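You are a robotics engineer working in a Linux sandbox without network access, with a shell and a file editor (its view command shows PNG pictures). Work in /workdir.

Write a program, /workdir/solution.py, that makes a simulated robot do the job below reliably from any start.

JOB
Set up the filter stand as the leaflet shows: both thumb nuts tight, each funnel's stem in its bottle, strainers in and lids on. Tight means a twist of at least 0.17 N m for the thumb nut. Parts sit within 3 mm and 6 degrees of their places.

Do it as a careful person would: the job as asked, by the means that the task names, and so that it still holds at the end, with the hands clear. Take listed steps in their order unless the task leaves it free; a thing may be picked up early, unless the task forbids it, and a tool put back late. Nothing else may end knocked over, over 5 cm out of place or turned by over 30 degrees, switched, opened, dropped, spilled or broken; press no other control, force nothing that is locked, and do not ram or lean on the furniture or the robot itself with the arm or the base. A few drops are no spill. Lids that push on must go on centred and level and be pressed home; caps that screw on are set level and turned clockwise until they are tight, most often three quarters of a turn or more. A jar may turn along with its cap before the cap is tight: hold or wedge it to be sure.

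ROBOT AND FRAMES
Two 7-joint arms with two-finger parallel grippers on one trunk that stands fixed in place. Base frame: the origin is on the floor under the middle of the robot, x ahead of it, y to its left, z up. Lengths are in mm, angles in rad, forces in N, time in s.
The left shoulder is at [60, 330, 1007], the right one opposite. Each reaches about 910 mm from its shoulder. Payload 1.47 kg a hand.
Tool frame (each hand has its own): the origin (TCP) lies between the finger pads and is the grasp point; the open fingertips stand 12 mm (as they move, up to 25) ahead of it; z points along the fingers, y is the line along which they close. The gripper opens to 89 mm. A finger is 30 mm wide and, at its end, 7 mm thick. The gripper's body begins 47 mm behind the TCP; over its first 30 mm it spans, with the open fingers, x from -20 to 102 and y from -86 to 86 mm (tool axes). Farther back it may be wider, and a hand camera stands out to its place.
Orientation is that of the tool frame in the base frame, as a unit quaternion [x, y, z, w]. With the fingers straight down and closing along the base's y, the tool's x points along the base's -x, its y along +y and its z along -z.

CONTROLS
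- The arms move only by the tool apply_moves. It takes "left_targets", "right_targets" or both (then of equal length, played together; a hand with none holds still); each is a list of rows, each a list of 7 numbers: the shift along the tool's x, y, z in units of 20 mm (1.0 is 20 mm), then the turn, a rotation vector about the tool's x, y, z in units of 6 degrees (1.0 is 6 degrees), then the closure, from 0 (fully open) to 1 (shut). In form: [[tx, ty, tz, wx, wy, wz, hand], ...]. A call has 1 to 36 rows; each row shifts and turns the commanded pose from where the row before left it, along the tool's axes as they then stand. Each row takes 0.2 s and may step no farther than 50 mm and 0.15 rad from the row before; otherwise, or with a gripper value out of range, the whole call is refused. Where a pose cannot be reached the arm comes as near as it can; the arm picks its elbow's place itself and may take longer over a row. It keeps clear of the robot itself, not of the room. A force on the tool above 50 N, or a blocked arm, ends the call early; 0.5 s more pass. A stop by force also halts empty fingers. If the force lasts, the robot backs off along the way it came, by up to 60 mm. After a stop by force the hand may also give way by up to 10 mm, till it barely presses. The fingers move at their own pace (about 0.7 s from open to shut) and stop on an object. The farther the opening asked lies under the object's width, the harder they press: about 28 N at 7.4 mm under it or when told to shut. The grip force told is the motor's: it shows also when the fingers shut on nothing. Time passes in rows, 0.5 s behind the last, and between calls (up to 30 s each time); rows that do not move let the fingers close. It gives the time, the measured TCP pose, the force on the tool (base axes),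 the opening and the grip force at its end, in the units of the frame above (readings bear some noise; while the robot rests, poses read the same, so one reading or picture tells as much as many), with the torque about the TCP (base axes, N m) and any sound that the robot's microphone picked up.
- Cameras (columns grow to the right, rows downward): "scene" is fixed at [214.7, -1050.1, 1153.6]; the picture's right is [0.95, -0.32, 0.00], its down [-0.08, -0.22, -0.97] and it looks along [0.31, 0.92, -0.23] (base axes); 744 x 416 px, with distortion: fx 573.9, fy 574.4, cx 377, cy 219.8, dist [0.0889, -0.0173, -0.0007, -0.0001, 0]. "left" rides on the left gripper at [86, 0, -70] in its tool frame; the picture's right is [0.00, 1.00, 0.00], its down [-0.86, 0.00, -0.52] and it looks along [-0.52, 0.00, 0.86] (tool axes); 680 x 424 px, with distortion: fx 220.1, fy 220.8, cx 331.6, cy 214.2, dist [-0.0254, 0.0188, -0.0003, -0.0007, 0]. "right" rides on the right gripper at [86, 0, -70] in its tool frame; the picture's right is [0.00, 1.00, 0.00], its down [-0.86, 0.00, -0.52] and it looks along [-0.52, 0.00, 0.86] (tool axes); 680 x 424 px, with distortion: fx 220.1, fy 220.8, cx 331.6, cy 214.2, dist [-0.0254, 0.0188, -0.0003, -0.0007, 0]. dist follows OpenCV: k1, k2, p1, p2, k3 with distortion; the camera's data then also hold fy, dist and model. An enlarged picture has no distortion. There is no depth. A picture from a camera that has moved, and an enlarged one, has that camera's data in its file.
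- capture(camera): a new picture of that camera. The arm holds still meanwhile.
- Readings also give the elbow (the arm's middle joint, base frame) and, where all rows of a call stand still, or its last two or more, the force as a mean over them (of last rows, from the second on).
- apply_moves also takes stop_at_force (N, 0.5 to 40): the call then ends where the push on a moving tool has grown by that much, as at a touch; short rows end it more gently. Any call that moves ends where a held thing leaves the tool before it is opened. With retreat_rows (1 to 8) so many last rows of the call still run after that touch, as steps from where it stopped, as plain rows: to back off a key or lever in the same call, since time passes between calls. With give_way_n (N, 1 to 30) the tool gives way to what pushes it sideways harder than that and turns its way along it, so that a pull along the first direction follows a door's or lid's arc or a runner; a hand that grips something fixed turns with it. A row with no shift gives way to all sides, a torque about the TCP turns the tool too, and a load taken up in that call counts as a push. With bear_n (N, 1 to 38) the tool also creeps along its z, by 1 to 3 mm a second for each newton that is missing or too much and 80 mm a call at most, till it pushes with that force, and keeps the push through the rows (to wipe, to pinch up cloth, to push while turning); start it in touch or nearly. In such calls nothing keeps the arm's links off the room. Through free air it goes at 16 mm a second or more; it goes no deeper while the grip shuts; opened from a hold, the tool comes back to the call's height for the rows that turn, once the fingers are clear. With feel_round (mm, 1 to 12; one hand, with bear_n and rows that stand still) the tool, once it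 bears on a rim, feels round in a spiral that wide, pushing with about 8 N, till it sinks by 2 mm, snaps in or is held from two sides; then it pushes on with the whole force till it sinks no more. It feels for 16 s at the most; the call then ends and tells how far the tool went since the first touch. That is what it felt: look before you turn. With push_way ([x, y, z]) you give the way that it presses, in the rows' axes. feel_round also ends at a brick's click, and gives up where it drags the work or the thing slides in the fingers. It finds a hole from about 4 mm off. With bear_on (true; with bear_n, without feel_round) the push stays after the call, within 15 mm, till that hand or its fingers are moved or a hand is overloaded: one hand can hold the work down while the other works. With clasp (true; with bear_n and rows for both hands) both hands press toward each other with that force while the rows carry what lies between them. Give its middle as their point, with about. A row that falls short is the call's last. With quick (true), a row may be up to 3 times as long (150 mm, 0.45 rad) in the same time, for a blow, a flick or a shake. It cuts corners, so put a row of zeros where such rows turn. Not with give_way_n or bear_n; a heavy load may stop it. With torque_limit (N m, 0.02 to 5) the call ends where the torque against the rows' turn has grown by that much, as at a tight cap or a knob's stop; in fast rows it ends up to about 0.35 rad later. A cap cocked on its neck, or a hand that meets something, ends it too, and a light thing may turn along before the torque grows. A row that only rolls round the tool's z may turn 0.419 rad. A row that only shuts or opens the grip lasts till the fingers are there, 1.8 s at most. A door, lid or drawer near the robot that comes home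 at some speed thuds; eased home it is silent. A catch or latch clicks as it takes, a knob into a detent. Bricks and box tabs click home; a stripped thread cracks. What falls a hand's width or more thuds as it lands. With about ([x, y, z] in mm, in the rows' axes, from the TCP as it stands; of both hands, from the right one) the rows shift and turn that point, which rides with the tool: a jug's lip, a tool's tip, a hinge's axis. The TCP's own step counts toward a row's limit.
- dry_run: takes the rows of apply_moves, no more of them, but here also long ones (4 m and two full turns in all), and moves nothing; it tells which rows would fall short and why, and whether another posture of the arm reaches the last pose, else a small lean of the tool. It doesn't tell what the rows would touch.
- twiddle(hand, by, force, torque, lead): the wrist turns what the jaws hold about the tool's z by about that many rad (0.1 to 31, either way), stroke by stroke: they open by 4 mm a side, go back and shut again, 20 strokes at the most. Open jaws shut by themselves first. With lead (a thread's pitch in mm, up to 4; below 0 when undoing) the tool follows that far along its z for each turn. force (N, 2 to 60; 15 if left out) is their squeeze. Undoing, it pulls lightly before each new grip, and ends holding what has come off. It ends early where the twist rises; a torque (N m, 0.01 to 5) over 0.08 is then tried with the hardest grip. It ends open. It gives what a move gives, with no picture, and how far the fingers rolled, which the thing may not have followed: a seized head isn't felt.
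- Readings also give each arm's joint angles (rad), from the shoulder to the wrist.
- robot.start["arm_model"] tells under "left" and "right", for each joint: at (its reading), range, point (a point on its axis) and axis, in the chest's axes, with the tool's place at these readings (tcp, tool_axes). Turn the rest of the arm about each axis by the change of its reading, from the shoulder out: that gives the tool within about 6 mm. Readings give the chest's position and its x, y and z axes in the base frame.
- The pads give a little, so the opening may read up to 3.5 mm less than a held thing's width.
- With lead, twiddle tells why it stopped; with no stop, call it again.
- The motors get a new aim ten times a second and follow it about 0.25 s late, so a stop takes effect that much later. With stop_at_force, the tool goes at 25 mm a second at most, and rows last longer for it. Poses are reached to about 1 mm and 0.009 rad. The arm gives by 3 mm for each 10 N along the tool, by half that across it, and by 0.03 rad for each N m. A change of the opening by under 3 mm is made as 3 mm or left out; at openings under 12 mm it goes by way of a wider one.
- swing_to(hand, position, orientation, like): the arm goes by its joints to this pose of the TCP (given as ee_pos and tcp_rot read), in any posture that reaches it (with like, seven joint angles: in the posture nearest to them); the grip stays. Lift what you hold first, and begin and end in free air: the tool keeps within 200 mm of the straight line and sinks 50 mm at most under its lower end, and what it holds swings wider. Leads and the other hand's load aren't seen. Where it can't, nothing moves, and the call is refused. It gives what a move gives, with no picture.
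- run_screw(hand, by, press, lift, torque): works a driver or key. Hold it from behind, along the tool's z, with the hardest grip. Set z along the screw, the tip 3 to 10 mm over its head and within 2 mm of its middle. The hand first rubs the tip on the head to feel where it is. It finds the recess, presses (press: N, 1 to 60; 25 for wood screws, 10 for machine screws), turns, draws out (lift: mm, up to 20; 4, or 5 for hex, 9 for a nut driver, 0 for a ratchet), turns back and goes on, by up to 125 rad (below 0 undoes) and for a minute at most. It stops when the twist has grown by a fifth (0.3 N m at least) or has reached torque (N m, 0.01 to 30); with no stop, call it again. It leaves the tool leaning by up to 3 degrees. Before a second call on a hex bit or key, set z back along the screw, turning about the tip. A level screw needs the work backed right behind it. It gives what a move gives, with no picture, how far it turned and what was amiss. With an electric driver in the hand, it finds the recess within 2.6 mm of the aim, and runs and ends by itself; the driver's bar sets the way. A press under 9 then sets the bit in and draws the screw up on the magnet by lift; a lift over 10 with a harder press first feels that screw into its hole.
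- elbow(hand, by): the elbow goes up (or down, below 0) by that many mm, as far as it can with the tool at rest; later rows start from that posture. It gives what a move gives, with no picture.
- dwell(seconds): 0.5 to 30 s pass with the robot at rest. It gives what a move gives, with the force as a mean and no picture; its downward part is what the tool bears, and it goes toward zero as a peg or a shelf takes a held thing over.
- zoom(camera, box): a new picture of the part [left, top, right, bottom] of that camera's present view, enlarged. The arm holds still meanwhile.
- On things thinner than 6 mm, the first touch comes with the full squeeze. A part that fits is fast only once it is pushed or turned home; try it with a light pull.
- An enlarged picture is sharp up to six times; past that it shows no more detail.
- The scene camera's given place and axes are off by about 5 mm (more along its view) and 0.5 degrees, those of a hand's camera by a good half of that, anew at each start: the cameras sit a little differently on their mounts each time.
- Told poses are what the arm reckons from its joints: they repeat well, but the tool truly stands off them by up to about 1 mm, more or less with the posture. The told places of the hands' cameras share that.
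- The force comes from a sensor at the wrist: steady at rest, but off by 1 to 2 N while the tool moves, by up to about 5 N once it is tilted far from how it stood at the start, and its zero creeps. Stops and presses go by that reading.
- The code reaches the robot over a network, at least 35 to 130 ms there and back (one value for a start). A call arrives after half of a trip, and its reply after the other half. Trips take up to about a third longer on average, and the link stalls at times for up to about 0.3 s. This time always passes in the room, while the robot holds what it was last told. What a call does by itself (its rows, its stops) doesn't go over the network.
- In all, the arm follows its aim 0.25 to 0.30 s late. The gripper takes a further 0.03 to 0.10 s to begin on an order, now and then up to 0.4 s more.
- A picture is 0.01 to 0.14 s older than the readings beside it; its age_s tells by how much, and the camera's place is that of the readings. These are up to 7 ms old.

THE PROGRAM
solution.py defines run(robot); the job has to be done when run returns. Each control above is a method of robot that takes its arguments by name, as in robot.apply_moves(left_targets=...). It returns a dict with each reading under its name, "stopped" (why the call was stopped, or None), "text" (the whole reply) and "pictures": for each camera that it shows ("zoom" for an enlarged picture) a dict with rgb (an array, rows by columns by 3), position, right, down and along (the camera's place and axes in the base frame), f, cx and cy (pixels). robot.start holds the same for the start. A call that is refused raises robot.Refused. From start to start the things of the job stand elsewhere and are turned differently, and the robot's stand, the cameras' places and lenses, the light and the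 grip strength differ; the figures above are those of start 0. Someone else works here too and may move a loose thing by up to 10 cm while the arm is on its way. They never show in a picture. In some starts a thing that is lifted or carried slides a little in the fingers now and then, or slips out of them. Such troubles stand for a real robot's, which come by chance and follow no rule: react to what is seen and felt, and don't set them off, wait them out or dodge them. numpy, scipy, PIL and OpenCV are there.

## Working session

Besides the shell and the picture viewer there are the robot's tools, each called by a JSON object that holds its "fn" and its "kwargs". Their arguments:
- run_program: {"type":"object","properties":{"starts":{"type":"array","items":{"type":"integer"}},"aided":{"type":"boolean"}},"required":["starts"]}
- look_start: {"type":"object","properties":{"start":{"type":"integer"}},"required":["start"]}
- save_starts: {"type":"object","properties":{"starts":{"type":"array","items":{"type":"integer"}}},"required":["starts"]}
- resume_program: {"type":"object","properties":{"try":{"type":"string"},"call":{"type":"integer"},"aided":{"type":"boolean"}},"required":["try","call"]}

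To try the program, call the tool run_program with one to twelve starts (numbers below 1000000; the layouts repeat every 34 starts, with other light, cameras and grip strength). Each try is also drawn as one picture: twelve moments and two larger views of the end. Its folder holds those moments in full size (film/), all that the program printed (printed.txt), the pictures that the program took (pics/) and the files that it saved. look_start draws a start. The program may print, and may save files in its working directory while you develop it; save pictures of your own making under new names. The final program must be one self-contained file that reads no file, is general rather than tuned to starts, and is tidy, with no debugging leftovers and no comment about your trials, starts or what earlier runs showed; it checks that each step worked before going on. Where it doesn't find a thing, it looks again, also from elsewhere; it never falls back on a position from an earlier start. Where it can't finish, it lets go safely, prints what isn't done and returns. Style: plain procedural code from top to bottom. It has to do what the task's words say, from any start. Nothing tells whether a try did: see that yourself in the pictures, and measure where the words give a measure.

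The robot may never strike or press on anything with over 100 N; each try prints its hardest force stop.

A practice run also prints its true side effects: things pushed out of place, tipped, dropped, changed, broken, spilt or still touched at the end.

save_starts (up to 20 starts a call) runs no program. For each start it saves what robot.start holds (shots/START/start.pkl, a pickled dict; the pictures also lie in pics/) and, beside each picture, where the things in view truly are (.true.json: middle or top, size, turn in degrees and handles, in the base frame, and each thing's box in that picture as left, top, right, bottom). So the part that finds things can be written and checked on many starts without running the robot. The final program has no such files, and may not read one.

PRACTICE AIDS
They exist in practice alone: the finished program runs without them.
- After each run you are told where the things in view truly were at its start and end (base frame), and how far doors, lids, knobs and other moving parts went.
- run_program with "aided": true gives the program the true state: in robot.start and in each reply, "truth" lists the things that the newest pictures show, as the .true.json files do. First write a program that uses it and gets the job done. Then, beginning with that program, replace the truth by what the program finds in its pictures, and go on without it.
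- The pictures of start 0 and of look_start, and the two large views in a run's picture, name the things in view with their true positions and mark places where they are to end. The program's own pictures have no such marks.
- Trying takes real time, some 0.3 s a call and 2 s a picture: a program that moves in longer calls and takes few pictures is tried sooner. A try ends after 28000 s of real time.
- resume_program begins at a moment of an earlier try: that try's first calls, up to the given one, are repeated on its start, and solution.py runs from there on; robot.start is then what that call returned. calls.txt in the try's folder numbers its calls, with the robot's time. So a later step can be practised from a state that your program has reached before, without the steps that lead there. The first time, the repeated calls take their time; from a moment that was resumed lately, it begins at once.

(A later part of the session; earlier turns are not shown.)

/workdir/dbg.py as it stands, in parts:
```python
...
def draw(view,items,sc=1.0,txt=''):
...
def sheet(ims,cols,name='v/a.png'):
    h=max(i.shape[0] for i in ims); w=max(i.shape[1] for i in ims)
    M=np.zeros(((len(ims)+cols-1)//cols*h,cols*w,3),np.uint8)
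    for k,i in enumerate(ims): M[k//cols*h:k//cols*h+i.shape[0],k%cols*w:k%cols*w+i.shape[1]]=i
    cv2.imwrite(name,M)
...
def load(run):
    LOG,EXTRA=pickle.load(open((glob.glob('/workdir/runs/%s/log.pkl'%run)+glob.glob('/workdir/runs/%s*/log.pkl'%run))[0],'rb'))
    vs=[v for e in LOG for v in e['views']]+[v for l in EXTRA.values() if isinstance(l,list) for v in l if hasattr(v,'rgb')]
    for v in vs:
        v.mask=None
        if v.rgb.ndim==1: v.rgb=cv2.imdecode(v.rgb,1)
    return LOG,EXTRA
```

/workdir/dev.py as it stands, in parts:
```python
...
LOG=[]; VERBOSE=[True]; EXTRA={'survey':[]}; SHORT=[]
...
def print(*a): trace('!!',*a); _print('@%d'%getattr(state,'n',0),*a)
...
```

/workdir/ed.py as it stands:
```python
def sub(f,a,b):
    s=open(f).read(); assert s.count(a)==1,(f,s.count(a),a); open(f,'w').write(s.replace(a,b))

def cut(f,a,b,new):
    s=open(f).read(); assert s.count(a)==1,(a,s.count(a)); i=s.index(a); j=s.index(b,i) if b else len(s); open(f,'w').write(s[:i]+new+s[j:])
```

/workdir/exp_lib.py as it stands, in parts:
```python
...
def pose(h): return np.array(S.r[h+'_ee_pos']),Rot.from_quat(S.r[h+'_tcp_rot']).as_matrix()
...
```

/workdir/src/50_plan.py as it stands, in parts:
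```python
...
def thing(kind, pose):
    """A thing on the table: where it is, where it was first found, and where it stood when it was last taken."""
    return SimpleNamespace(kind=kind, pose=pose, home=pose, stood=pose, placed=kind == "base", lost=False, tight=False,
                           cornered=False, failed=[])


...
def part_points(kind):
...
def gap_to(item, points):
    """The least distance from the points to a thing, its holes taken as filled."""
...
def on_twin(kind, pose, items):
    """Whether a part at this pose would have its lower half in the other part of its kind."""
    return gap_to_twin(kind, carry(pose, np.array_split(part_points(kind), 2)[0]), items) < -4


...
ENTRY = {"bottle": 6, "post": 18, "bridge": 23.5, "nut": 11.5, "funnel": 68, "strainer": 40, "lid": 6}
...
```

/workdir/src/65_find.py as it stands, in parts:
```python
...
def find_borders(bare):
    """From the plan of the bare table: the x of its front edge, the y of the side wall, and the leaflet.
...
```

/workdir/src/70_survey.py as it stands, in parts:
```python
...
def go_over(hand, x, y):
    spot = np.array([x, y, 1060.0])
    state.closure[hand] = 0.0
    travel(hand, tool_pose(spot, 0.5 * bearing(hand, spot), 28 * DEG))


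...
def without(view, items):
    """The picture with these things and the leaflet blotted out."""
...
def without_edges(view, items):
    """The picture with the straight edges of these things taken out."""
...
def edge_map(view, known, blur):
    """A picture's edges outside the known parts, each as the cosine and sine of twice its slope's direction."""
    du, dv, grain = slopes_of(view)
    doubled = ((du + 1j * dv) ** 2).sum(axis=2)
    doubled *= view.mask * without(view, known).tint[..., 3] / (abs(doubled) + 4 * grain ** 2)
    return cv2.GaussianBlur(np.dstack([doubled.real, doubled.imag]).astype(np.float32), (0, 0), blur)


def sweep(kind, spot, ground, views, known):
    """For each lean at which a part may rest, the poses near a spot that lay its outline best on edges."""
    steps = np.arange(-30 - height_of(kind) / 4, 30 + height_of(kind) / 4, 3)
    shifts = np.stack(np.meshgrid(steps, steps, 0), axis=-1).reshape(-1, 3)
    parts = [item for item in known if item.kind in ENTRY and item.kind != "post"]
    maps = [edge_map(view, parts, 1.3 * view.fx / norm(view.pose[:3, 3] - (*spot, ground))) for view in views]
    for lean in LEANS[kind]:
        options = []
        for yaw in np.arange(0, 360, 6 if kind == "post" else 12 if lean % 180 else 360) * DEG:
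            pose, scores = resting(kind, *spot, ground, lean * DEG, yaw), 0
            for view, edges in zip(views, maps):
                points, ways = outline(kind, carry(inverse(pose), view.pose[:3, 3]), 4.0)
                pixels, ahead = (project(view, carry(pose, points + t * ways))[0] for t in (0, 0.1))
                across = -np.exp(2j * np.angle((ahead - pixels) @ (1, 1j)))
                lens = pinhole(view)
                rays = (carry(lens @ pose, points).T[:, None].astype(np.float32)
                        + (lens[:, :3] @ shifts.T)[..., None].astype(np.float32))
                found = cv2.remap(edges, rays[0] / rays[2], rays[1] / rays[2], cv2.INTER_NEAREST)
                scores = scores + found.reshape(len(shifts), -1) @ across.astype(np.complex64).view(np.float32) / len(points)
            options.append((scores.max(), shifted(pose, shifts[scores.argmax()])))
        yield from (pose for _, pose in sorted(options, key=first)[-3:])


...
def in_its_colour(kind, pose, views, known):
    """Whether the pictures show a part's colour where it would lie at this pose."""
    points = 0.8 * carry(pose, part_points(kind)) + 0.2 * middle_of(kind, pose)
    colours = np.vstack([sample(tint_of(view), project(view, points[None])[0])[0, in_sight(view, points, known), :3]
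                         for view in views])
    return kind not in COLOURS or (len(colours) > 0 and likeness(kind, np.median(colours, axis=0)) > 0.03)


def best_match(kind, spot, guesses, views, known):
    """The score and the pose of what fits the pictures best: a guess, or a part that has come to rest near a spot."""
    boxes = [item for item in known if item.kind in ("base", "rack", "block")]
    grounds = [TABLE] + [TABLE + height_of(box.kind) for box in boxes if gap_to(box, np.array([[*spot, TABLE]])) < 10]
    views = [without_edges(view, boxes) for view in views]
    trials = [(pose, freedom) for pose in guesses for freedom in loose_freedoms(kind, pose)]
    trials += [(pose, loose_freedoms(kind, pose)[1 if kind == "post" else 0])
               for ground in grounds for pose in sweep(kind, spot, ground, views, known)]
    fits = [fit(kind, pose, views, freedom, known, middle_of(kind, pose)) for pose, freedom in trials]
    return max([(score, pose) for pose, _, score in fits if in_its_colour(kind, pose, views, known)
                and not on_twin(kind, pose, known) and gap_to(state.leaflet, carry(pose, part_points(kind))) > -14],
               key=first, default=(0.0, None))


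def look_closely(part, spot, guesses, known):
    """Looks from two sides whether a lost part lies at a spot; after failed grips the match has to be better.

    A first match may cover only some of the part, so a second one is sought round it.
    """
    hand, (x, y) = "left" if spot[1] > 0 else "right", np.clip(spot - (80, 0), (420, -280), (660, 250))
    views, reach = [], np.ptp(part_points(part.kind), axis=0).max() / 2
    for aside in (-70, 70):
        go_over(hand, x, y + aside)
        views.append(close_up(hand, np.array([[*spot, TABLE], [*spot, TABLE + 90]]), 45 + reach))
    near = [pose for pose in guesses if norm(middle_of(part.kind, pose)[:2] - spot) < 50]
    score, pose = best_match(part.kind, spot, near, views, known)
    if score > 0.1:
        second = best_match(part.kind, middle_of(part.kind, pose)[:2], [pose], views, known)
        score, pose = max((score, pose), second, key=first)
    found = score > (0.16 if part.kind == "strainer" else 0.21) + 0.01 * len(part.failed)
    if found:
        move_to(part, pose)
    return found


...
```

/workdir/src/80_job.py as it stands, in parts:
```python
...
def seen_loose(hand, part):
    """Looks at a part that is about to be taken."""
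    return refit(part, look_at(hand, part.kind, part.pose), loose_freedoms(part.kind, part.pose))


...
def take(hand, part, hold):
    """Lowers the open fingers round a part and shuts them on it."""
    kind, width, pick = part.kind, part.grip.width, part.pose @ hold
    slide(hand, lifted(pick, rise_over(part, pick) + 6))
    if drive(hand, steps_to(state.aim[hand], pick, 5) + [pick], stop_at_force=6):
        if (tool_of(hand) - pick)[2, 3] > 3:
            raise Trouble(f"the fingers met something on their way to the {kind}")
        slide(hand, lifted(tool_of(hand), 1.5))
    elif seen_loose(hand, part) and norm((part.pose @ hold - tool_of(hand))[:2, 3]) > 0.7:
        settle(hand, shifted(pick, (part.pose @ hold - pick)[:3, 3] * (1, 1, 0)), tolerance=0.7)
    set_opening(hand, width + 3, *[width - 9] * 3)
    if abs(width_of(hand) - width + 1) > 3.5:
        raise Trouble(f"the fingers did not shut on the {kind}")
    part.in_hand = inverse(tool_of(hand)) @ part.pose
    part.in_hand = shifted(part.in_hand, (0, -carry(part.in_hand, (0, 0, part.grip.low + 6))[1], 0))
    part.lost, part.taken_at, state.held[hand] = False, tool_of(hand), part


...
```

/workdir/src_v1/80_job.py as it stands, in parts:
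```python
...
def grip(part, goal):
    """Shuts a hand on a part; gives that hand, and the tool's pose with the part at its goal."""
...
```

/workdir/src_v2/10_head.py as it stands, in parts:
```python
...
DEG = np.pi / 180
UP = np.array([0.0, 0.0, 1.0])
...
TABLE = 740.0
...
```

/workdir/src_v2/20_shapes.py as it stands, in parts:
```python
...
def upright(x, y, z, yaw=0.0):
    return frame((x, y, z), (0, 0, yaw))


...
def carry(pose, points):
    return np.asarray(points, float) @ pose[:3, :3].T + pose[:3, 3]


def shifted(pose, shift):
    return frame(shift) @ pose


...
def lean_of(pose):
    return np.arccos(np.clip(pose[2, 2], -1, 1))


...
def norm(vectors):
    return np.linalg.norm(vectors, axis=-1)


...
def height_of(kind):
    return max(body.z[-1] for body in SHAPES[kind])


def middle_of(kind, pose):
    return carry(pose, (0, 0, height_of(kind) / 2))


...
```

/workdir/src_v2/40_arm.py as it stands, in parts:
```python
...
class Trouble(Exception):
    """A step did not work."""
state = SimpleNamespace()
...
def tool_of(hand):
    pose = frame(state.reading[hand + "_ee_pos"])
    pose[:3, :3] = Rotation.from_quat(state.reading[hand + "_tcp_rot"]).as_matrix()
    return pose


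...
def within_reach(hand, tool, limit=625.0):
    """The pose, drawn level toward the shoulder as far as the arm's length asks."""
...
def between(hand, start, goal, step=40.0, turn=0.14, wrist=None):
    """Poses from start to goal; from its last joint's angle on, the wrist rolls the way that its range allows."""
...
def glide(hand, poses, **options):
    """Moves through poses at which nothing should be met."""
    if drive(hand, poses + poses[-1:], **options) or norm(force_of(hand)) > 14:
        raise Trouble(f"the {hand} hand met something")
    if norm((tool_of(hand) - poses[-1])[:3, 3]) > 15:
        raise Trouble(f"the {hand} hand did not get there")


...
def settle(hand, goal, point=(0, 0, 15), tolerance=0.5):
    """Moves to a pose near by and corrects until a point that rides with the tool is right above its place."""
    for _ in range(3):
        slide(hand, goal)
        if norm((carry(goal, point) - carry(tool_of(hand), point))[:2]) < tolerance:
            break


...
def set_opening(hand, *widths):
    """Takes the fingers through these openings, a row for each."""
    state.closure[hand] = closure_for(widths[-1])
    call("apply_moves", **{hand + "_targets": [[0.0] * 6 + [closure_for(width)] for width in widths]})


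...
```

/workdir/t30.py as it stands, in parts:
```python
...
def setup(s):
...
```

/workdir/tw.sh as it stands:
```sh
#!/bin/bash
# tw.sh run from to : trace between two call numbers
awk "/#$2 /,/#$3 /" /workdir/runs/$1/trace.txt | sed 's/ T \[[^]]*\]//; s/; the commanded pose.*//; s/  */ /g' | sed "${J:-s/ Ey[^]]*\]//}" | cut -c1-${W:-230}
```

```bash
cd /workdir; grep -H "match\|!!" runs/05[01]_*/trace.txt | cut -c1-200
```

```text
runs/050_start1/trace.txt:  match26 [([703.0, -168.0, 831.0], 0, -90.0), ([701.0, -229.0, 831.0], 0, -91.0)]
runs/050_start1/trace.txt:  match31 [([703.0, -168.0, 831.0], 0, -90.0), ([699.0, -320.0, 760.0], 101, 89.0)]
runs/050_start2/trace.txt:  match28 [([621.0, -52.0, 851.0], 0, -85.0), ([638.0, -124.0, 831.0], 0, -81.0)]
runs/050_start2/trace.txt:  match33 [([621.0, -52.0, 851.0], 0, -86.0), ([639.0, -124.0, 831.0], 0, -76.0)]
runs/050_start3/trace.txt:  match31 [([555.0, -137.0, 825.0], 0, -84.0), ([537.0, -233.0, 831.0], 0, -89.0)]
runs/050_start3/trace.txt:  match36 [([555.0, -137.0, 825.0], 0, -84.0), ([543.0, -218.0, 851.0], 0, -92.0)]
runs/050_start4/trace.txt:  match28 [([504.0, -315.0, 747.0], 90, -162.0), ([635.0, -262.0, 831.0], 0, -52.0)]
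runs/050_start4/trace.txt:  match33 [([504.0, -315.0, 747.0], 90, -162.0), ([634.0, -262.0, 831.0], 0, -52.0)]
runs/050_start6/trace.txt:  match24 [([658.0, -177.0, 835.0], 28, -103.0), ([643.0, -208.0, 831.0], 8, -103.0)]
runs/050_start8/trace.txt:  match61 [([721.0, -236.0, 831.0], 0, -128.0), ([687.0, -286.0, 831.0], 0, -124.0)]
runs/050_start8/trace.txt:  match66 [([721.0, -236.0, 831.0], 0, -128.0), ([687.0, -287.0, 831.0], 0, -126.0)]
runs/051_start10/trace.txt:  match31 [([656.0, -64.0, 851.0], 0, -54.0), ([702.0, -122.0, 831.0], 0, -52.0)]
runs/051_start10/trace.txt:!! no grip reaches the post and its place
runs/051_start12/trace.txt:  match29 [([737.0, -218.0, 831.0], 0, -93.0), ([733.0, -279.0, 831.0], 0, -93.0)]
runs/051_start12/trace.txt:  match34 [([737.0, -218.0, 831.0], 0, -93.0), ([730.0, -264.0, 851.0], 0, -93.0)]
runs/051_start13/trace.txt:  match32 [([701.0, -209.0, 831.0], 0, -92.0), ([699.0, -268.0, 831.0], 0, -91.0)]
runs/051_start13/trace.txt:  match37 [([701.0, -198.0, 831.0], 8, -92.0), ([703.0, -221.0, 848.0], 20, -91.0)]
runs/051_start14/trace.txt:  match30 [([707.0, -116.0, 831.0], 0, -92.0), ([707.0, -176.0, 831.0], 0, -89.0)]
runs/051_start14/trace.txt:  match35 [([707.0, -116.0, 831.0], 0, -92.0), ([708.0, -186.0, 831.0], 8, -89.0)]
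runs/051_start15/trace.txt:  match28 [([757.0, -282.0, 831.0], 0, -103.0), ([744.0, -341.0, 831.0], 0, -102.0)]
runs/051_start15/trace.txt:  match33 [([757.0, -282.0, 831.0], 0, -103.0), ([735.0, -331.0, 851.0], 0, -90.0)]
runs/051_start9/trace.txt:  match31 [([664.0, -238.0, 851.0], 0, -97.0), ([653.0, -312.0, 831.0], 0, -105.0)]
runs/051_start9/trace.txt:  match36 [([664.0, -238.0, 851.0], 0, -97.0), ([651.0, -296.0, 851.0], 0, -115.0)]
```

```bash
cd /workdir; cat > t64.py <<'E'
# post dataset: t64.py half
exec(open('t30.py').read().split("if __name__")[0])
import os
S=[]
for d in sorted(glob.glob('runs/05[01]_*')):
    run=d[5:]; LOG,_=load(run)
    for i,e in enumerate(LOG):
        if 'truth' in e and (run,i) not in(('050_start2',33),('050_start4',33)):
            prev=[x for x in LOG[:i] if 'truth' in x]
            ts=e['truth']; t=ts[1] if prev else ts[0]; tw=ts[0] if prev else ts[1]
            o=list(e['others'])
            if prev: o.append(SimpleNamespace(kind='post',pose=upright(*prev[0]['truth'][0]['centre'][:2],prev[0]['truth'][0]['centre'][2]-85,prev[0]['truth'][0]['yaw']*DEG)))
            S.append((run,i,e,o,t['centre'],t['tilt']))
for run,i,c,tl in (('049_start150',61,(771,-115,808),60),('049_start153',57,(679,-222,835),25),('049_start158',95,(629,-274,834),25)):
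    e=load(run)[0][i]; S.append((run,i,e,e['others'],c,tl))
ims=[]; sel=eval(sys.argv[1])
for n,(run,i,e,o,c,tl) in enumerate(S):
    if n not in sel: continue
    setup(int(run.split('start')[1])%34)
    ck=pickle.load(open(glob.glob('runs/%s/ck.pkl'%run)[0],'rb')); state.front,state.wall,state.leaflet=find_borders(ck['maps'][1])
    known=[thing(x.kind,x.pose) for x in o]; t=time.time(); k='post'
    s,p=best_match(k,e['spot'],e['guesses'],e['views'],known); s1=s
    if s>0.1: s,p=max((s,p),best_match(k,middle_of(k,p)[:2],[p],e['views'],known),key=first)
    print(n,run,i,'true',c,tl,'| %.2f %.2f'%(s1,s),p is not None and ((middle_of(k,p)-c).round(),round(lean_of(p)/DEG)),'%.0fs'%(time.time()-t),flush=True)
    ims+=[draw(v,[(k,p,known)] if p is not None else [],0.6,'%d %.2f'%(n,s)) for v in e['views']]
sheet(ims,4,'v/%s.png'%(sys.argv[2:] or ['a'])[0])
E
cat > /tmp/e.py <<'E'
from ed import sub
sub('src/70_survey.py','''    steps = np.arange(-30 - height_of(kind) / 4, 30 + height_of(kind) / 4, 3)
''','''    reach = max(30 + height_of(kind) / 4, 0.6 * height_of(kind))
    steps = np.arange(-reach, reach, 3)
''')
sub('src/70_survey.py','''    parts = [item for item in known if item.kind in ENTRY and item.kind != "post"]
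    maps = [edge_map(view, parts, 1.3 * view.fx / norm(view.pose[:3, 3] - (*spot, ground))) for view in views]
''','''    maps = [edge_map(view, known, 1.3 * view.fx / norm(view.pose[:3, 3] - (*spot, ground))) for view in views]
''')
sub('src/70_survey.py','''    doubled *= view.mask * without(view, known).tint[..., 3] / (abs(doubled) + 4 * grain ** 2)
''','''    straight = [item for item in known if item.kind in ("base", "rack", "block", "post")]
    others = [item for item in known if item.kind in ENTRY and item.kind != "post"]
    doubled *= without_edges(view, straight).mask * without(view, others).tint[..., 3] / (abs(doubled) + 4 * grain ** 2)
''')
E
python3 -c "exec(open('/tmp/e.py').read())"
export OMP_NUM_THREADS=1 OPENBLAS_NUM_THREADS=1
(python3 t64.py "range(0,30,2)" a > a.out 2>&1 & python3 t64.py "range(1,30,2)" b > b.out 2>&1; wait); sort -n a.out b.out
```

```text
Still running in the background as job /tmp/bash_jobs.1000/855c9f75b95b (pid 16237).
```

```bash
cd /workdir; sleep 200; sort -n a.out b.out
```

```text
0 050_start1 26 true [703.0, -168.0, 831.0] 0 | 0.21 0.21 (array([-3.,  1.,  1.]), 0) 65s
1 050_start1 31 true [699.0, -320.0, 760.0] 101 | 0.54 0.57 (array([ -2.,  -5., -20.]), 103) 49s
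2 050_start2 28 true [621.0, -52.0, 851.0] 0 | 0.36 0.36 (array([-1.,  2.,  1.]), 0) 64s
3 050_start3 31 true [555.0, -137.0, 825.0] 0 | 0.28 0.28 (array([1., 3., 0.]), 0) 49s
4 050_start3 36 true [543.0, -218.0, 851.0] 0 | 0.26 0.26 (array([1., 2., 1.]), 0) 60s
5 050_start4 28 true [504.0, -315.0, 747.0] 90 | 0.54 0.54 (array([ 2., -0., -2.]), 90) 46s
6 050_start6 24 true [658.0, -177.0, 835.0] 28 | 0.47 0.47 (array([ 1., -4., -2.]), 26) 63s
7 050_start8 61 true [721.0, -236.0, 831.0] 0 | 0.17 0.17 (array([ 0., -1.,  2.]), 1) 62s
8 050_start8 66 true [687.0, -287.0, 831.0] 0 | 0.23 0.23 (array([ 1., -2.,  0.]), 0) 61s
9 051_start10 31 true [656.0, -64.0, 851.0] 0 | 0.34 0.34 (array([2., 1., 1.]), 0) 62s
10 051_start12 29 true [737.0, -218.0, 831.0] 0 | 0.28 0.28 (array([1., 0., 0.]), 1) 68s
11 051_start12 34 true [730.0, -264.0, 851.0] 0 | 0.32 0.32 (array([ 1., -1.,  1.]), 0) 62s
12 051_start13 32 true [701.0, -209.0, 831.0] 0 | 0.23 0.23 (array([-0.,  3.,  0.]), 0) 71s
13 051_start13 37 true [703.0, -221.0, 848.0] 20 | 0.19 0.19 (array([-18., -13.,   1.]), 5) 68s
14 051_start14 30 true [707.0, -116.0, 831.0] 0 | 0.18 0.18 (array([ 0., -0.,  1.]), 1) 69s
15 051_start14 35 true [708.0, -186.0, 831.0] 8 | 0.26 0.27 (array([ 1., -5.,  1.]), 5) 70s
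16 051_start15 28 true [757.0, -282.0, 831.0] 0 | 0.23 0.23 (array([-0.,  1.,  1.]), 1) 69s
17 051_start15 33 true [735.0, -331.0, 851.0] 0 | 0.33 0.33 (array([  1.,  -5., -13.]), 2) 68s
18 051_start9 31 true [664.0, -238.0, 851.0] 0 | 0.33 0.33 (array([-2.,  0.,  0.]), 0) 66s
19 051_start9 36 true [651.0, -296.0, 851.0] 0 | 0.37 0.37 (array([-1.,  0.,  1.]), 0) 68s
20 049_start150 61 true (771, -115, 808) 60 | 0.42 0.42 (array([3., 2., 0.]), 60) 44s
21 049_start153 57 true (679, -222, 835) 25 | 0.32 0.33 (array([1., 7., 4.]), 26) 64s
22 049_start158 95 true (629, -274, 834) 25 | 0.43 0.44 (array([-0.,  3., -0.]), 27) 51s
```

```bash
cd /workdir; python3 -c "
import cv2,numpy as np
a=cv2.imread('v/a.png');b=cv2.imread('v/b.png');h,w=254,816
def t(n):
    im=(a,b)[n%2];k=n//2;return im[k//2*h:k//2*h+h,k%2*w:k%2*w+w]
cv2.imwrite('v/c.png',np.vstack([np.hstack([t(i),t(j)]) for i,j in((0,7),(14,13),(1,17))]))"
```

```text
(no output)
```

View /workdir/v/c.png

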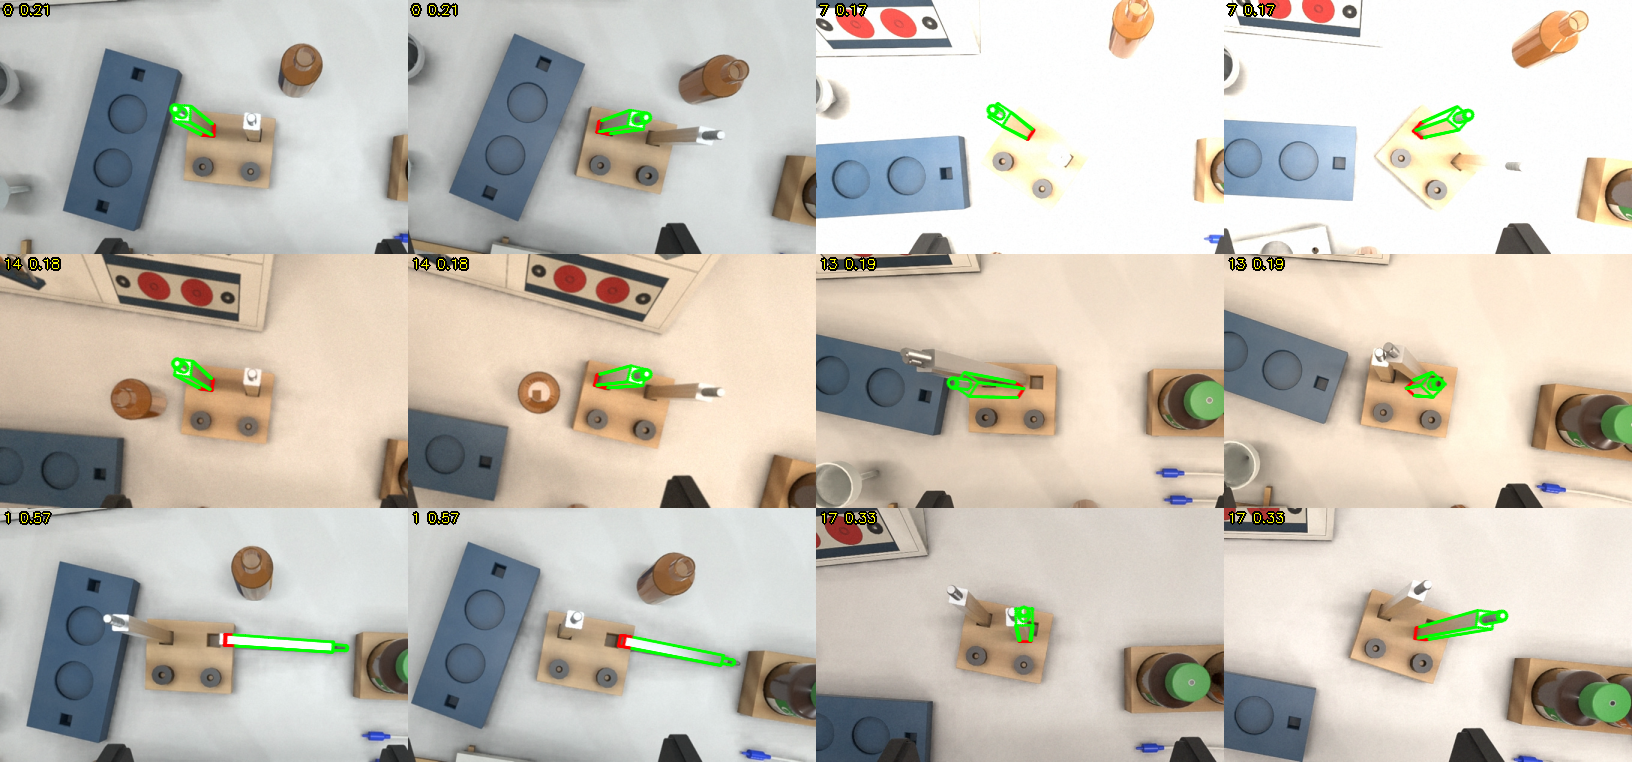

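```bash
cd /workdir; cat > /tmp/e.py <<'E'
from ed import sub
sub('src/70_survey.py','''    return max([(score, pose) for pose, _, score in fits if in_its_colour(kind, pose, views, known)
                and not on_twin(kind, pose, known) and gap_to(state.leaflet, carry(pose, part_points(kind))) > -14],
               key=first, default=(0.0, None))
''','''    matches = [(0.0, None)]
    for pose, _, score in fits:
        points = carry(pose, part_points(kind))
        if (points[:, 2].min() > TABLE - 10 and gap_to(state.leaflet, points) > -14
                and not on_twin(kind, pose, known) and in_its_colour(kind, pose, views, known)):
            matches.append((score, pose))
    return max(matches, key=first)
''')
sub('src/70_survey.py','''    """Looks from two sides whether a lost part lies at a spot; after failed grips the match has to be better.

    A first match may cover only some of the part, so a second one is sought round it.
''','''    """Looks from two sides, for a post from three, whether a lost part lies at a spot.

    A first match may cover only some of the part, so a second one is sought round it.
    After failed grips the match has to be better.
''')
sub('src/70_survey.py','''    for aside in (-70, 70):
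        go_over(hand, x, y + aside)
''','''    for lookout in [(x, y - 70), (x, y + 70)] + [(x + np.copysign(110, 540 - x), y)] * (part.kind == "post"):
        go_over(hand, *lookout)
''')
sub('src/70_survey.py','''(0.16 if part.kind == "strainer" else 0.21)''','''(0.16 if part.kind in ("strainer", "post") else 0.21)''')
sub('src/80_job.py','''    elif seen_loose(hand, part) and norm((part.pose @ hold - tool_of(hand))[:2, 3]) > 0.7:
        settle(''','''    elif seen_loose(hand, part) and (off := norm((part.pose @ hold - tool_of(hand))[:2, 3])) > 0.7:
        if off > 12:
            raise Trouble(f"the {kind} is not between the fingers")
        settle(''')
E
python3 -c "exec(open('/tmp/e.py').read())"
cat > x9.py <<'E'

# recovery test: posts only, each let go once; ends after the posts
_ins=insert; DROPPED=[]
def insert(hand,part,side,place):
    if part.kind=='post' and not any(o is part for o in DROPPED):
        DROPPED.append(part); a=state.aim[hand]; way=(place-a)[:3,3]*(1,1,0)
        glide(hand,between(hand,a,within_reach(hand,shifted(a,RNG.uniform(30,85)*UP+way/norm(way)*RNG.choice([3,5,7,9,12,30])),633),30))
        part.pose,part.lost,state.held[hand]=tool_of(hand)@part.in_hand,True,None
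        set_opening(hand,part.grip.width+7,part.grip.width+7); raise Trouble('LET GO '+part.kind)
    _ins(hand,part,side,place)
_m7=mount
def mount(kind,side):
    if kind=='bridge': raise Trouble('END OF TEST')
    _m7(kind,side)
_r7=run
def run(robot):
    global RNG; RNG=np.random.default_rng(int(abs(robot.start['left_ee_pos'][0]*10+robot.start['pictures']['scene']['position'][0]*10))); _r7(robot)
E
./build.sh dev "x9.py"
```

```text
1945 solution.py
```

{"fn": "run_program", "kwargs": {"starts": [1,4,6,13,150,158]}}

```text
start 1: the program ran to its end; ended at 1430 s after 519 calls; force stops 0; side effects: none; picture: runs/052_start1/film.png
truly, at the start (base frame, mm): filter stand base middle [679.0, -57.0, 752.0], turned 168.0 degrees; funnel bridge middle [497.0, -161.0, 751.0], turned -91.0 degrees; square post middle [702.0, -169.0, 831.0], turned -91.0 degrees; catch bottle middle [488.0, -319.0, 786.0], turned -25.0 degrees; plastic funnel middle [605.0, 73.0, 781.0], turned 176.0 degrees; cone strainer middle [635.0, 427.0, 765.0], turned -166.0 degrees; strainer lid middle [546.0, 393.0, 754.0], turned 101.0 degrees; square post middle [701.0, -229.0, 831.0], turned -91.0 degrees; catch bottle middle [781.0, -276.0, 786.0], turned -78.0 degrees; plastic funnel middle [472.0, 248.0, 781.0], turned -26.0 degrees; cone strainer middle [736.0, 91.0, 765.0], turned -172.0 degrees; strainer lid middle [465.0, 139.0, 754.0], turned -90.0 degrees; thumb nut middle [655.0, -168.0, 772.0], turned -91.0 degrees; thumb nut middle [654.0, -228.0, 772.0], turned -91.0 degrees; bridge rest middle [500.0, 0.0, 745.0], turned -90.0 degrees; funnel rack middle [660.0, 250.0, 779.0], turned -90.0 degrees
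truly, at the end (base frame, mm): filter stand base middle [679.0, -57.0, 752.0], turned 168.0 degrees; funnel bridge middle [497.0, -161.0, 751.0], turned -91.0 degrees; square post middle [765.0, -75.0, 831.0], turned -12.0 degrees; catch bottle middle [644.0, -50.0, 804.0], turned -6.0 degrees; plastic funnel middle [605.0, 73.0, 781.0], turned 176.0 degrees; cone strainer middle [635.0, 427.0, 765.0], turned -166.0 degrees; strainer lid middle [546.0, 393.0, 754.0], turned 101.0 degrees; square post middle [601.0, -359.0, 747.0], turned -150.0 degrees; catch bottle middle [714.0, -64.0, 804.0], turned -74.0 degrees; plastic funnel middle [472.0, 248.0, 781.0], turned -26.0 degrees; cone strainer middle [736.0, 91.0, 765.0], turned -172.0 degrees; strainer lid middle [465.0, 139.0, 754.0], turned -90.0 degrees; thumb nut middle [655.0, -168.0, 772.0], turned -91.0 degrees; thumb nut middle [654.0, -228.0, 772.0], turned -91.0 degrees; tube connector middle [470.0, -463.0, 746.0], turned 180.0 degrees; tube connector middle [507.0, -441.0, 746.0], turned 180.0 degrees
@92 With a post: LET GO post.
@100 found post [ 701. -205.  834.] lean 27
@100 With a post: no grip reaches the post and its place.
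@106 found post [ 701. -205.  833.] lean 27
@106 With a post: no grip reaches the post and its place.
@112 found post [ 698. -239.  830.] lean 8
@130 found post [ 670. -254.  771.] lean 90
@134 With a post: the fingers met something on their way to the post.
@142 found post [ 670. -254.  770.] lean 90
@151 With a post: the fingers met something on their way to the post.
@159 found post [ 675. -231.  770.] lean 90
@178 found post [ 557. -346.  746.] lean 90
@215 With a post: LET GO post.
@223 found post [ 697. -336.  745.] lean 90
@244 found post [ 597. -359.  746.] lean 90
@252 With a post: the post is not where it was seen.
@262 found post [ 597. -360.  745.] lean 91
@270 With a post: the post is not where it was seen.
@278 found post [ 597. -359.  746.] lean 90
@286 With a post: the post is not where it was seen.
@297 found post [ 597. -359.  746.] lean 90
@305 With a post: the post is not where it was seen.
@315 found post [ 597. -359.  747.] lean 90
@323 With a post: the post is not where it was seen.
@331 found post [ 598. -360.  745.] lean 90
@339 With a post: the post is not where it was seen.
@350 found post [ 597. -360.  745.] lean 91
@358 With a post: the post is not where it was seen.
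@368 found post [ 597. -359.  746.] lean 90
@376 With a post: the post is not where it was seen.
@386 found post [ 597. -359.  747.] lean 90
@394 With a post: the post is not where it was seen.
@402 found post [ 597. -359.  746.] lean 91
@410 With a post: the post is not where it was seen.
@421 found post [ 597. -359.  747.] lean 90
@429 With a post: the post is not where it was seen.
@439 found post [ 598. -359.  746.] lean 90
@447 With a post: the post is not where it was seen.
@455 found post [ 597. -359.  746.] lean 90
@463 With a post: the post is not where it was seen.
@474 found post [ 597. -359.  746.] lean 90
@482 With a post: the post is not where it was seen.
@492 found post [ 597. -359.  746.] lean 90
@500 With a post: the post is not where it was seen.
@508 found post [ 597. -359.  746.] lean 91
@516 With a post: the post is not where it was seen.
@518 Stopped: a post could not be put in its place. Not done: post, bridge, nut, nut, funnel, funnel, strainer, strainer, lid, lid.

start 4: the program ran to its end; ended at 1018 s after 390 calls; force stops 0; side effects: none; picture: runs/052_start4/film.png
truly, at the start (base frame, mm): filter stand base middle [621.0, -33.0, 752.0], turned 85.0 degrees; funnel bridge middle [437.0, -52.0, 755.0], turned -89.0 degrees; square post middle [598.0, -215.0, 831.0], turned -52.0 degrees; catch bottle middle [421.0, -258.0, 786.0], turned -139.0 degrees; plastic funnel middle [629.0, 221.0, 791.0], turned -85.0 degrees; cone strainer middle [522.0, 22.0, 765.0], turned -3.0 degrees; strainer lid middle [375.0, 280.0, 754.0], turned 18.0 degrees; square post middle [635.0, -262.0, 831.0], turned -52.0 degrees; catch bottle middle [504.0, -399.0, 786.0], turned -178.0 degrees; plastic funnel middle [351.0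, 29.0, 781.0], turned 50.0 degrees; cone strainer middle [660.0, 309.0, 765.0], turned 177.0 degrees; strainer lid middle [411.0, 167.0, 754.0], turned -122.0 degrees; thumb nut middle [561.0, -244.0, 772.0], turned -52.0 degrees; thumb nut middle [598.0, -291.0, 772.0], turned -52.0 degrees; funnel rack middle [592.0, 178.0, 779.0], turned -85.0 degrees; bridge rest middle [400.0, -50.0, 745.0], turned -90.0 degrees
truly, at the end (base frame, mm): filter stand base middle [621.0, -33.0, 752.0], turned 85.0 degrees; funnel bridge middle [437.0, -52.0, 755.0], turned -89.0 degrees; square post middle [523.0, -311.0, 747.0], turned -80.0 degrees; catch bottle middle [625.0, 4.0, 804.0], turned -108.0 degrees; plastic funnel middle [629.0, 221.0, 791.0], turned -85.0 degrees; cone strainer middle [522.0, 22.0, 765.0], turned -3.0 degrees; strainer lid middle [375.0, 280.0, 754.0], turned 18.0 degrees; square post middle [440.0, -361.0, 747.0], turned -120.0 degrees; catch bottle middle [619.0, -68.0, 804.0], turned -113.0 degrees; plastic funnel middle [351.0, 29.0, 781.0], turned 50.0 degrees; cone strainer middle [660.0, 309.0, 765.0], turned 177.0 degrees; strainer lid middle [411.0, 167.0, 754.0], turned -122.0 degrees; thumb nut middle [561.0, -244.0, 772.0], turned -52.0 degrees; thumb nut middle [599.0, -290.0, 772.0], turned -52.0 degrees; citrus feed bottle middle [575.0, -505.0, 795.0], turned -90.0 degrees; tube connector middle [407.0, -491.0, 746.0], turned 180.0 degrees
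@95 With a post: LET GO post.
@103 found post [ 541. -348.  745.] lean 90
@104 With a post: the right hand met something.
@112 found post [ 540. -348.  745.] lean 90
@121 With a post: the post is not where it was seen.
@129 found post [ 542. -348.  745.] lean 90
@140 With a post: the post is not where it was seen.
@151 found post [ 542. -348.  746.] lean 90
@159 With a post: the post is not where it was seen.
@169 found post [ 542. -348.  745.] lean 90
@180 With a post: the post is not where it was seen.
@191 found post [ 542. -348.  745.] lean 90
@199 With a post: the post is not where it was seen.
@209 found post [ 542. -348.  745.] lean 90
@220 With a post: the post is not where it was seen.
@230 found post [ 542. -348.  745.] lean 90
@241 With a post: the post is not where it was seen.
@252 found post [ 542. -348.  745.] lean 90
@260 With a post: the post is not where it was seen.
@270 found post [ 540. -348.  747.] lean 90
@270 With a post: no grip reaches the post and its place.
@276 found post [ 540. -348.  744.] lean 90
@287 With a post: LET GO post.
@295 found post [ 648. -356.  747.] lean 90
@316 found post [ 439. -361.  745.] lean 90
@316 With a post: no grip reaches the post and its place.
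@322 found post [ 439. -361.  748.] lean 90
@336 found post [ 523. -313.  744.] lean 90
@347 With a post: the post is not where it was seen.
@358 found post [ 523. -313.  743.] lean 90
@366 With a post: the post is not where it was seen.
@376 found post [ 523. -312.  746.] lean 91
@387 With a post: the post is not where it was seen.
@389 Stopped: a post could not be put in its place. Not done: post, post, bridge, nut, nut, funnel, funnel, strainer, strainer, lid, lid.

start 6: the program ran to its end; ended at 361 s after 190 calls; force stops 0; side effects: none; picture: runs/052_start6/film.png
truly, at the start (base frame, mm): filter stand base middle [577.0, 82.0, 752.0], turned -79.0 degrees; funnel bridge middle [385.0, 165.0, 746.0], turned 92.0 degrees; square post middle [658.0, -139.0, 831.0], turned -102.0 degrees; catch bottle middle [492.0, -203.0, 786.0], turned -72.0 degrees; plastic funnel middle [719.0, 153.0, 781.0], turned -154.0 degrees; cone strainer middle [814.0, 398.0, 765.0], turned -110.0 degrees; strainer lid middle [484.0, 398.0, 754.0], turned 167.0 degrees; square post middle [645.0, -197.0, 831.0], turned -102.0 degrees; catch bottle middle [477.0, -99.0, 786.0], turned 71.0 degrees; plastic funnel middle [535.0, 511.0, 781.0], turned 125.0 degrees; cone strainer middle [570.0, 310.0, 803.0], turned -90.0 degrees; strainer lid middle [474.0, 290.0, 754.0], turned -82.0 degrees; thumb nut middle [612.0, -129.0, 772.0], turned -102.0 degrees; thumb nut middle [599.0, -187.0, 772.0], turned -102.0 degrees; post block middle [630.0, -163.0, 756.0], turned -102.0 degrees; bridge rest middle [450.0, 100.0, 745.0], turned -90.0 degrees
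truly, at the end (base frame, mm): filter stand base middle [577.0, 82.0, 752.0], turned -79.0 degrees; funnel bridge middle [385.0, 165.0, 746.0], turned 92.0 degrees; square post middle [594.0, -4.0, 831.0], turned -169.0 degrees; catch bottle middle [570.0, 119.0, 804.0], turned -1.0 degrees; plastic funnel middle [719.0, 153.0, 781.0], turned -154.0 degrees; cone strainer middle [814.0, 398.0, 765.0], turned -110.0 degrees; strainer lid middle [484.0, 398.0, 754.0], turned 167.0 degrees; square post middle [560.0, 169.0, 831.0], turned -79.0 degrees; catch bottle middle [584.0, 47.0, 804.0], turned 42.0 degrees; plastic funnel middle [535.0, 511.0, 781.0], turned 125.0 degrees; cone strainer middle [570.0, 310.0, 803.0], turned -90.0 degrees; strainer lid middle [474.0, 290.0, 754.0], turned -82.0 degrees; thumb nut middle [612.0, -129.0, 772.0], turned -103.0 degrees; thumb nut middle [599.0, -187.0, 772.0], turned -103.0 degrees; tube connector middle [420.0, -363.0, 746.0], turned 180.0 degrees; amber feed bottle middle [625.0, -435.0, 795.0], turned -90.0 degrees
@88 With a post: LET GO post.
@96 found post [ 759. -229.  742.] lean 91
@123 found post [ 400. -162.  746.] lean 90
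@156 With a post: LET GO post.
@164 found post [ 637. -171.  851.] lean 0
@189 Stopped: END OF TEST. Not done: bridge, nut, nut, funnel, funnel, strainer, strainer, lid, lid.

start 13: the program ran to its end; ended at 988 s after 497 calls; force stops 0; side effects: none; picture: runs/052_start13/film.png
truly, at the start (base frame, mm): filter stand base middle [698.0, -39.0, 752.0], turned -102.0 degrees; funnel bridge middle [470.0, 4.0, 756.0], turned 98.0 degrees; square post middle [701.0, -208.0, 831.0], turned -91.0 degrees; catch bottle middle [460.0, -162.0, 786.0], turned -52.0 degrees; plastic funnel middle [747.0, 394.0, 781.0], turned -45.0 degrees; cone strainer middle [778.0, 217.0, 765.0], turned 90.0 degrees; strainer lid middle [464.0, 346.0, 754.0], turned -148.0 degrees; square post middle [699.0, -268.0, 831.0], turned -91.0 degrees; catch bottle middle [519.0, -334.0, 786.0], turned 180.0 degrees; plastic funnel middle [576.0, -46.0, 781.0], turned -126.0 degrees; cone strainer middle [618.0, 192.0, 803.0], turned -91.0 degrees; strainer lid middle [479.0, 185.0, 754.0], turned 72.0 degrees; thumb nut middle [654.0, -207.0, 772.0], turned -91.0 degrees; thumb nut middle [652.0, -267.0, 772.0], turned -91.0 degrees; bridge rest middle [500.0, 0.0, 745.0], turned -90.0 degrees; post block middle [678.0, -238.0, 756.0], turned -91.0 degrees
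truly, at the end (base frame, mm): filter stand base middle [698.0, -39.0, 752.0], turned -102.0 degrees; funnel bridge middle [470.0, 4.0, 756.0], turned 98.0 degrees; square post middle [715.0, 47.0, 831.0], turned -12.0 degrees; catch bottle middle [706.0, -5.0, 804.0], turned 1.0 degrees; plastic funnel middle [747.0, 394.0, 781.0], turned -45.0 degrees; cone strainer middle [778.0, 217.0, 765.0], turned 90.0 degrees; strainer lid middle [464.0, 346.0, 754.0], turned -148.0 degrees; square post middle [680.0, -125.0, 831.0], turned 78.0 degrees; catch bottle middle [691.0, -74.0, 804.0], turned -101.0 degrees; plastic funnel middle [576.0, -46.0, 781.0], turned -126.0 degrees; cone strainer middle [618.0, 192.0, 803.0], turned -91.0 degrees; strainer lid middle [479.0, 185.0, 754.0], turned 72.0 degrees; thumb nut middle [653.0, -206.0, 772.0], turned -90.0 degrees; thumb nut middle [652.0, -266.0, 772.0], turned -90.0 degrees; tube connector middle [470.0, -463.0, 746.0], turned 180.0 degrees; tube connector middle [507.0, -441.0, 746.0], turned 180.0 degrees
@97 With a post: LET GO post.
@105 found post [ 700. -205.  831.] lean 0
@143 With a post: LET GO post.
@151 found post [ 702. -321.  758.] lean 91
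@174 found post [ 561. -167.  746.] lean 90
@174 With a post: no grip reaches the post and its place.
@180 found post [ 558. -167.  744.] lean 90
@205 found post [ 563. -209.  744.] lean 90
@217 With a post: the post is not where it was seen.
@225 found post [ 563. -209.  744.] lean 90
@237 With a post: the post is not where it was seen.
@245 found post [ 563. -209.  745.] lean 90
@271 found post [ 559. -193.  744.] lean 90
@362 With a post: the post does not go into its place.
@375 found post [ 558. -193.  744.] lean 90
@464 With a post: the post does not go into its place.
@466 Putting the post back: the post is out of the fingers.
@476 found post [ 535. -188.  745.] lean 90
@496 Stopped: END OF TEST. Not done: bridge, nut, nut, funnel, funnel, strainer, strainer, lid, lid.

start 150: the program ran to its end; ended at 1258 s after 441 calls; force stops 0; side effects: none; picture: runs/052_start150/film.png
truly, at the start (base frame, mm): filter stand base middle [569.0, 95.0, 752.0], turned 93.0 degrees; funnel bridge middle [445.0, 95.0, 756.0], turned -75.0 degrees; square post middle [706.0, -116.0, 831.0], turned -89.0 degrees; catch bottle middle [674.0, -39.0, 786.0], turned 18.0 degrees; plastic funnel middle [650.0, 340.0, 791.0], turned -90.0 degrees; cone strainer middle [610.0, 456.0, 765.0], turned -163.0 degrees; strainer lid middle [419.0, 412.0, 754.0], turned 39.0 degrees; square post middle [707.0, -176.0, 831.0], turned -89.0 degrees; catch bottle middle [518.0, -130.0, 786.0], turned 112.0 degrees; plastic funnel middle [374.0, 318.0, 781.0], turned -63.0 degrees; cone strainer middle [570.0, 260.0, 803.0], turned -90.0 degrees; strainer lid middle [481.0, 285.0, 754.0], turned 121.0 degrees; thumb nut middle [659.0, -116.0, 772.0], turned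 -89.0 degrees; thumb nut middle [660.0, -176.0, 772.0], turned -89.0 degrees; bridge rest middle [445.0, 95.0, 745.0], turned -75.0 degrees; post block middle [684.0, -146.0, 756.0], turned -89.0 degrees
truly, at the end (base frame, mm): filter stand base middle [569.0, 95.0, 752.0], turned 93.0 degrees; funnel bridge middle [445.0, 95.0, 756.0], turned -75.0 degrees; square post middle [567.0, -252.0, 747.0], turned 23.0 degrees; catch bottle middle [571.0, 60.0, 804.0], turned -24.0 degrees; plastic funnel middle [650.0, 340.0, 791.0], turned -90.0 degrees; cone strainer middle [610.0, 456.0, 765.0], turned -163.0 degrees; strainer lid middle [419.0, 412.0, 754.0], turned 39.0 degrees; square post middle [573.0, 7.0, 831.0], turned -177.0 degrees; catch bottle middle [569.0, 131.0, 804.0], turned 110.0 degrees; plastic funnel middle [374.0, 318.0, 781.0], turned -63.0 degrees; cone strainer middle [570.0, 260.0, 803.0], turned -90.0 degrees; strainer lid middle [481.0, 285.0, 754.0], turned 121.0 degrees; thumb nut middle [659.0, -116.0, 772.0], turned -89.0 degrees; thumb nut middle [659.0, -176.0, 772.0], turned -89.0 degrees; tube connector middle [420.0, -413.0, 746.0], turned 180.0 degrees; tube connector middle [457.0, -391.0, 746.0], turned 180.0 degrees
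@93 With a post: LET GO post.
@101 found post [ 775. -114.  807.] lean 60
@127 found post [ 604. -240.  746.] lean 90
@127 With a post: no grip reaches the post and its place.
@133 found post [ 604. -239.  745.] lean 90
@143 With a post: LET GO post.
@151 found post [ 580. -161.  746.] lean 90
@178 found post [ 604. -240.  745.] lean 90
@271 With a post: the post does not go into its place.
@284 found post [ 608. -239.  746.] lean 90
@284 With a post: no grip reaches the post and its place.
@290 found post [ 604. -240.  745.] lean 90
@302 found post [ 577. -249.  746.] lean 90
@302 With a post: no grip reaches the post and its place.
@308 found post [ 580. -247.  745.] lean 90
@320 found post [ 572. -250.  748.] lean 90
@320 With a post: no grip reaches the post and its place.
@326 found post [ 573. -250.  744.] lean 91
@329 With a post: the fingers met something beside the post.
@337 found post [ 572. -250.  744.] lean 92
@345 With a post: the post is not where it was seen.
@353 found post [ 572. -250.  745.] lean 90
@353 With a post: no grip reaches the post and its place.
@359 found post [ 572. -250.  748.] lean 90
@362 With a post: the fingers met something beside the post.
@370 found post [ 572. -250.  748.] lean 90
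@370 With a post: no grip reaches the post and its place.
@376 found post [ 572. -250.  748.] lean 90
@379 With a post: the fingers met something beside the post.
@387 found post [ 572. -250.  748.] lean 90
@387 With a post: no grip reaches the post and its place.
@393 found post [ 576. -249.  747.] lean 90
@405 found post [ 581. -271.  747.] lean 90
@405 With a post: no grip reaches the post and its place.
@411 found post [ 568. -251.  744.] lean 91
@414 With a post: the fingers met something beside the post.
@422 found post [ 570. -250.  746.] lean 90
@430 With a post: the post is not where it was seen.
@438 found post [ 571. -250.  746.] lean 90
@438 With a post: no grip reaches the post and its place.
@438 Stopped: a post could not be put in its place. Not done: post, bridge, nut, nut, funnel, funnel, strainer, strainer, lid, lid.

start 158: the program ran to its end; ended at 1241 s after 479 calls; force stops 0; side effects: none; picture: runs/052_start158/film.png
truly, at the start (base frame, mm): filter stand base middle [648.0, -103.0, 752.0], turned 0.0 degrees; funnel bridge middle [425.0, -6.0, 756.0], turned -95.0 degrees; square post middle [644.0, -239.0, 831.0], turned -118.0 degrees; catch bottle middle [585.0, 83.0, 786.0], turned 164.0 degrees; plastic funnel middle [425.0, 269.0, 781.0], turned 98.0 degrees; cone strainer middle [822.0, 293.0, 765.0], turned -80.0 degrees; strainer lid middle [494.0, 450.0, 754.0], turned 126.0 degrees; square post middle [616.0, -292.0, 831.0], turned -118.0 degrees; catch bottle middle [442.0, -182.0, 786.0], turned -21.0 degrees; plastic funnel middle [718.0, 37.0, 781.0], turned 74.0 degrees; cone strainer middle [542.0, 192.0, 803.0], turned -91.0 degrees; strainer lid middle [407.0, 148.0, 754.0], turned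 -174.0 degrees; thumb nut middle [603.0, -217.0, 772.0], turned -118.0 degrees; thumb nut middle [575.0, -270.0, 772.0], turned -118.0 degrees; bridge rest middle [425.0, -6.0, 745.0], turned -95.0 degrees; post block middle [611.0, -255.0, 756.0], turned -118.0 degrees
truly, at the end (base frame, mm): filter stand base middle [648.0, -103.0, 752.0], turned 0.0 degrees; funnel bridge middle [425.0, -6.0, 756.0], turned -95.0 degrees; square post middle [674.0, -330.0, 747.0], turned -4.0 degrees; catch bottle middle [685.0, -103.0, 804.0], turned 109.0 degrees; plastic funnel middle [425.0, 269.0, 781.0], turned 98.0 degrees; cone strainer middle [822.0, 293.0, 765.0], turned -80.0 degrees; strainer lid middle [494.0, 450.0, 754.0], turned 126.0 degrees; square post middle [736.0, -103.0, 831.0], turned -91.0 degrees; catch bottle middle [612.0, -103.0, 804.0], turned -90.0 degrees; plastic funnel middle [718.0, 37.0, 781.0], turned 74.0 degrees; cone strainer middle [542.0, 192.0, 803.0], turned -91.0 degrees; strainer lid middle [407.0, 148.0, 754.0], turned -174.0 degrees; thumb nut middle [603.0, -216.0, 772.0], turned -118.0 degrees; thumb nut middle [575.0, -270.0, 772.0], turned -118.0 degrees; tube connector middle [420.0, -463.0, 746.0], turned 180.0 degrees; tube connector middle [457.0, -441.0, 746.0], turned 180.0 degrees
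@131 With a post: LET GO post.
@139 found post [ 672. -321.  746.] lean 90
@139 With a post: no grip reaches the post and its place.
@145 found post [ 672. -321.  748.] lean 91
@155 With a post: LET GO post.
@163 found post [ 617. -289.  832.] lean 1
@186 found post [ 672. -321.  746.] lean 90
@186 With a post: no grip reaches the post and its place.
@192 found post [ 672. -321.  747.] lean 90
@207 found post [ 712. -341.  745.] lean 90
@211 With a post: the fingers met something on their way to the post.
@219 found post [ 712. -341.  745.] lean 90
@227 With a post: the post is not where it was seen.
@238 found post [ 712. -341.  745.] lean 90
@246 With a post: the post is not where it was seen.
@257 found post [ 712. -341.  744.] lean 90
@265 With a post: the post is not where it was seen.
@276 found post [ 712. -341.  745.] lean 90
@284 With a post: the post is not where it was seen.
@295 found post [ 712. -341.  745.] lean 91
@303 With a post: the post is not where it was seen.
@314 found post [ 712. -341.  745.] lean 90
@322 With a post: the post is not where it was seen.
@333 found post [ 712. -341.  745.] lean 90
@341 With a post: the post is not where it was seen.
@352 found post [ 711. -341.  745.] lean 91
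@360 With a post: the post is not where it was seen.
@371 found post [ 712. -341.  745.] lean 90
@379 With a post: the post is not where it was seen.
@390 found post [ 709. -340.  746.] lean 90
@390 With a post: no grip reaches the post and its place.
@396 found post [ 708. -340.  748.] lean 90
@408 found post [ 675. -329.  745.] lean 90
@419 With a post: the post is not where it was seen.
@427 found post [ 675. -329.  746.] lean 90
@438 With a post: the post is not where it was seen.
@446 found post [ 675. -329.  744.] lean 90
@457 With a post: the post is not where it was seen.
@465 found post [ 675. -329.  745.] lean 90
@476 With a post: the post is not where it was seen.
@478 Stopped: a post could not be put in its place. Not done: post, bridge, nut, nut, funnel, funnel, strainer, strainer, lid, lid.
```

```bash
cd /workdir; ./tw.sh 052_start1 244 253 | cut -c1-190; ./tw.sh 052_start4 103 122 | cut -c1-190 | grep -v "#.*go_over\|travel\|swing"; ./tw.sh 052_start158 207 228 | cut -c1-190 | grep -v "travel\|swing";  ./tw.sh 052_start13 205 218 | cut -c1-190 | grep -v "travel\|swing"
```

```text
(no output)
```

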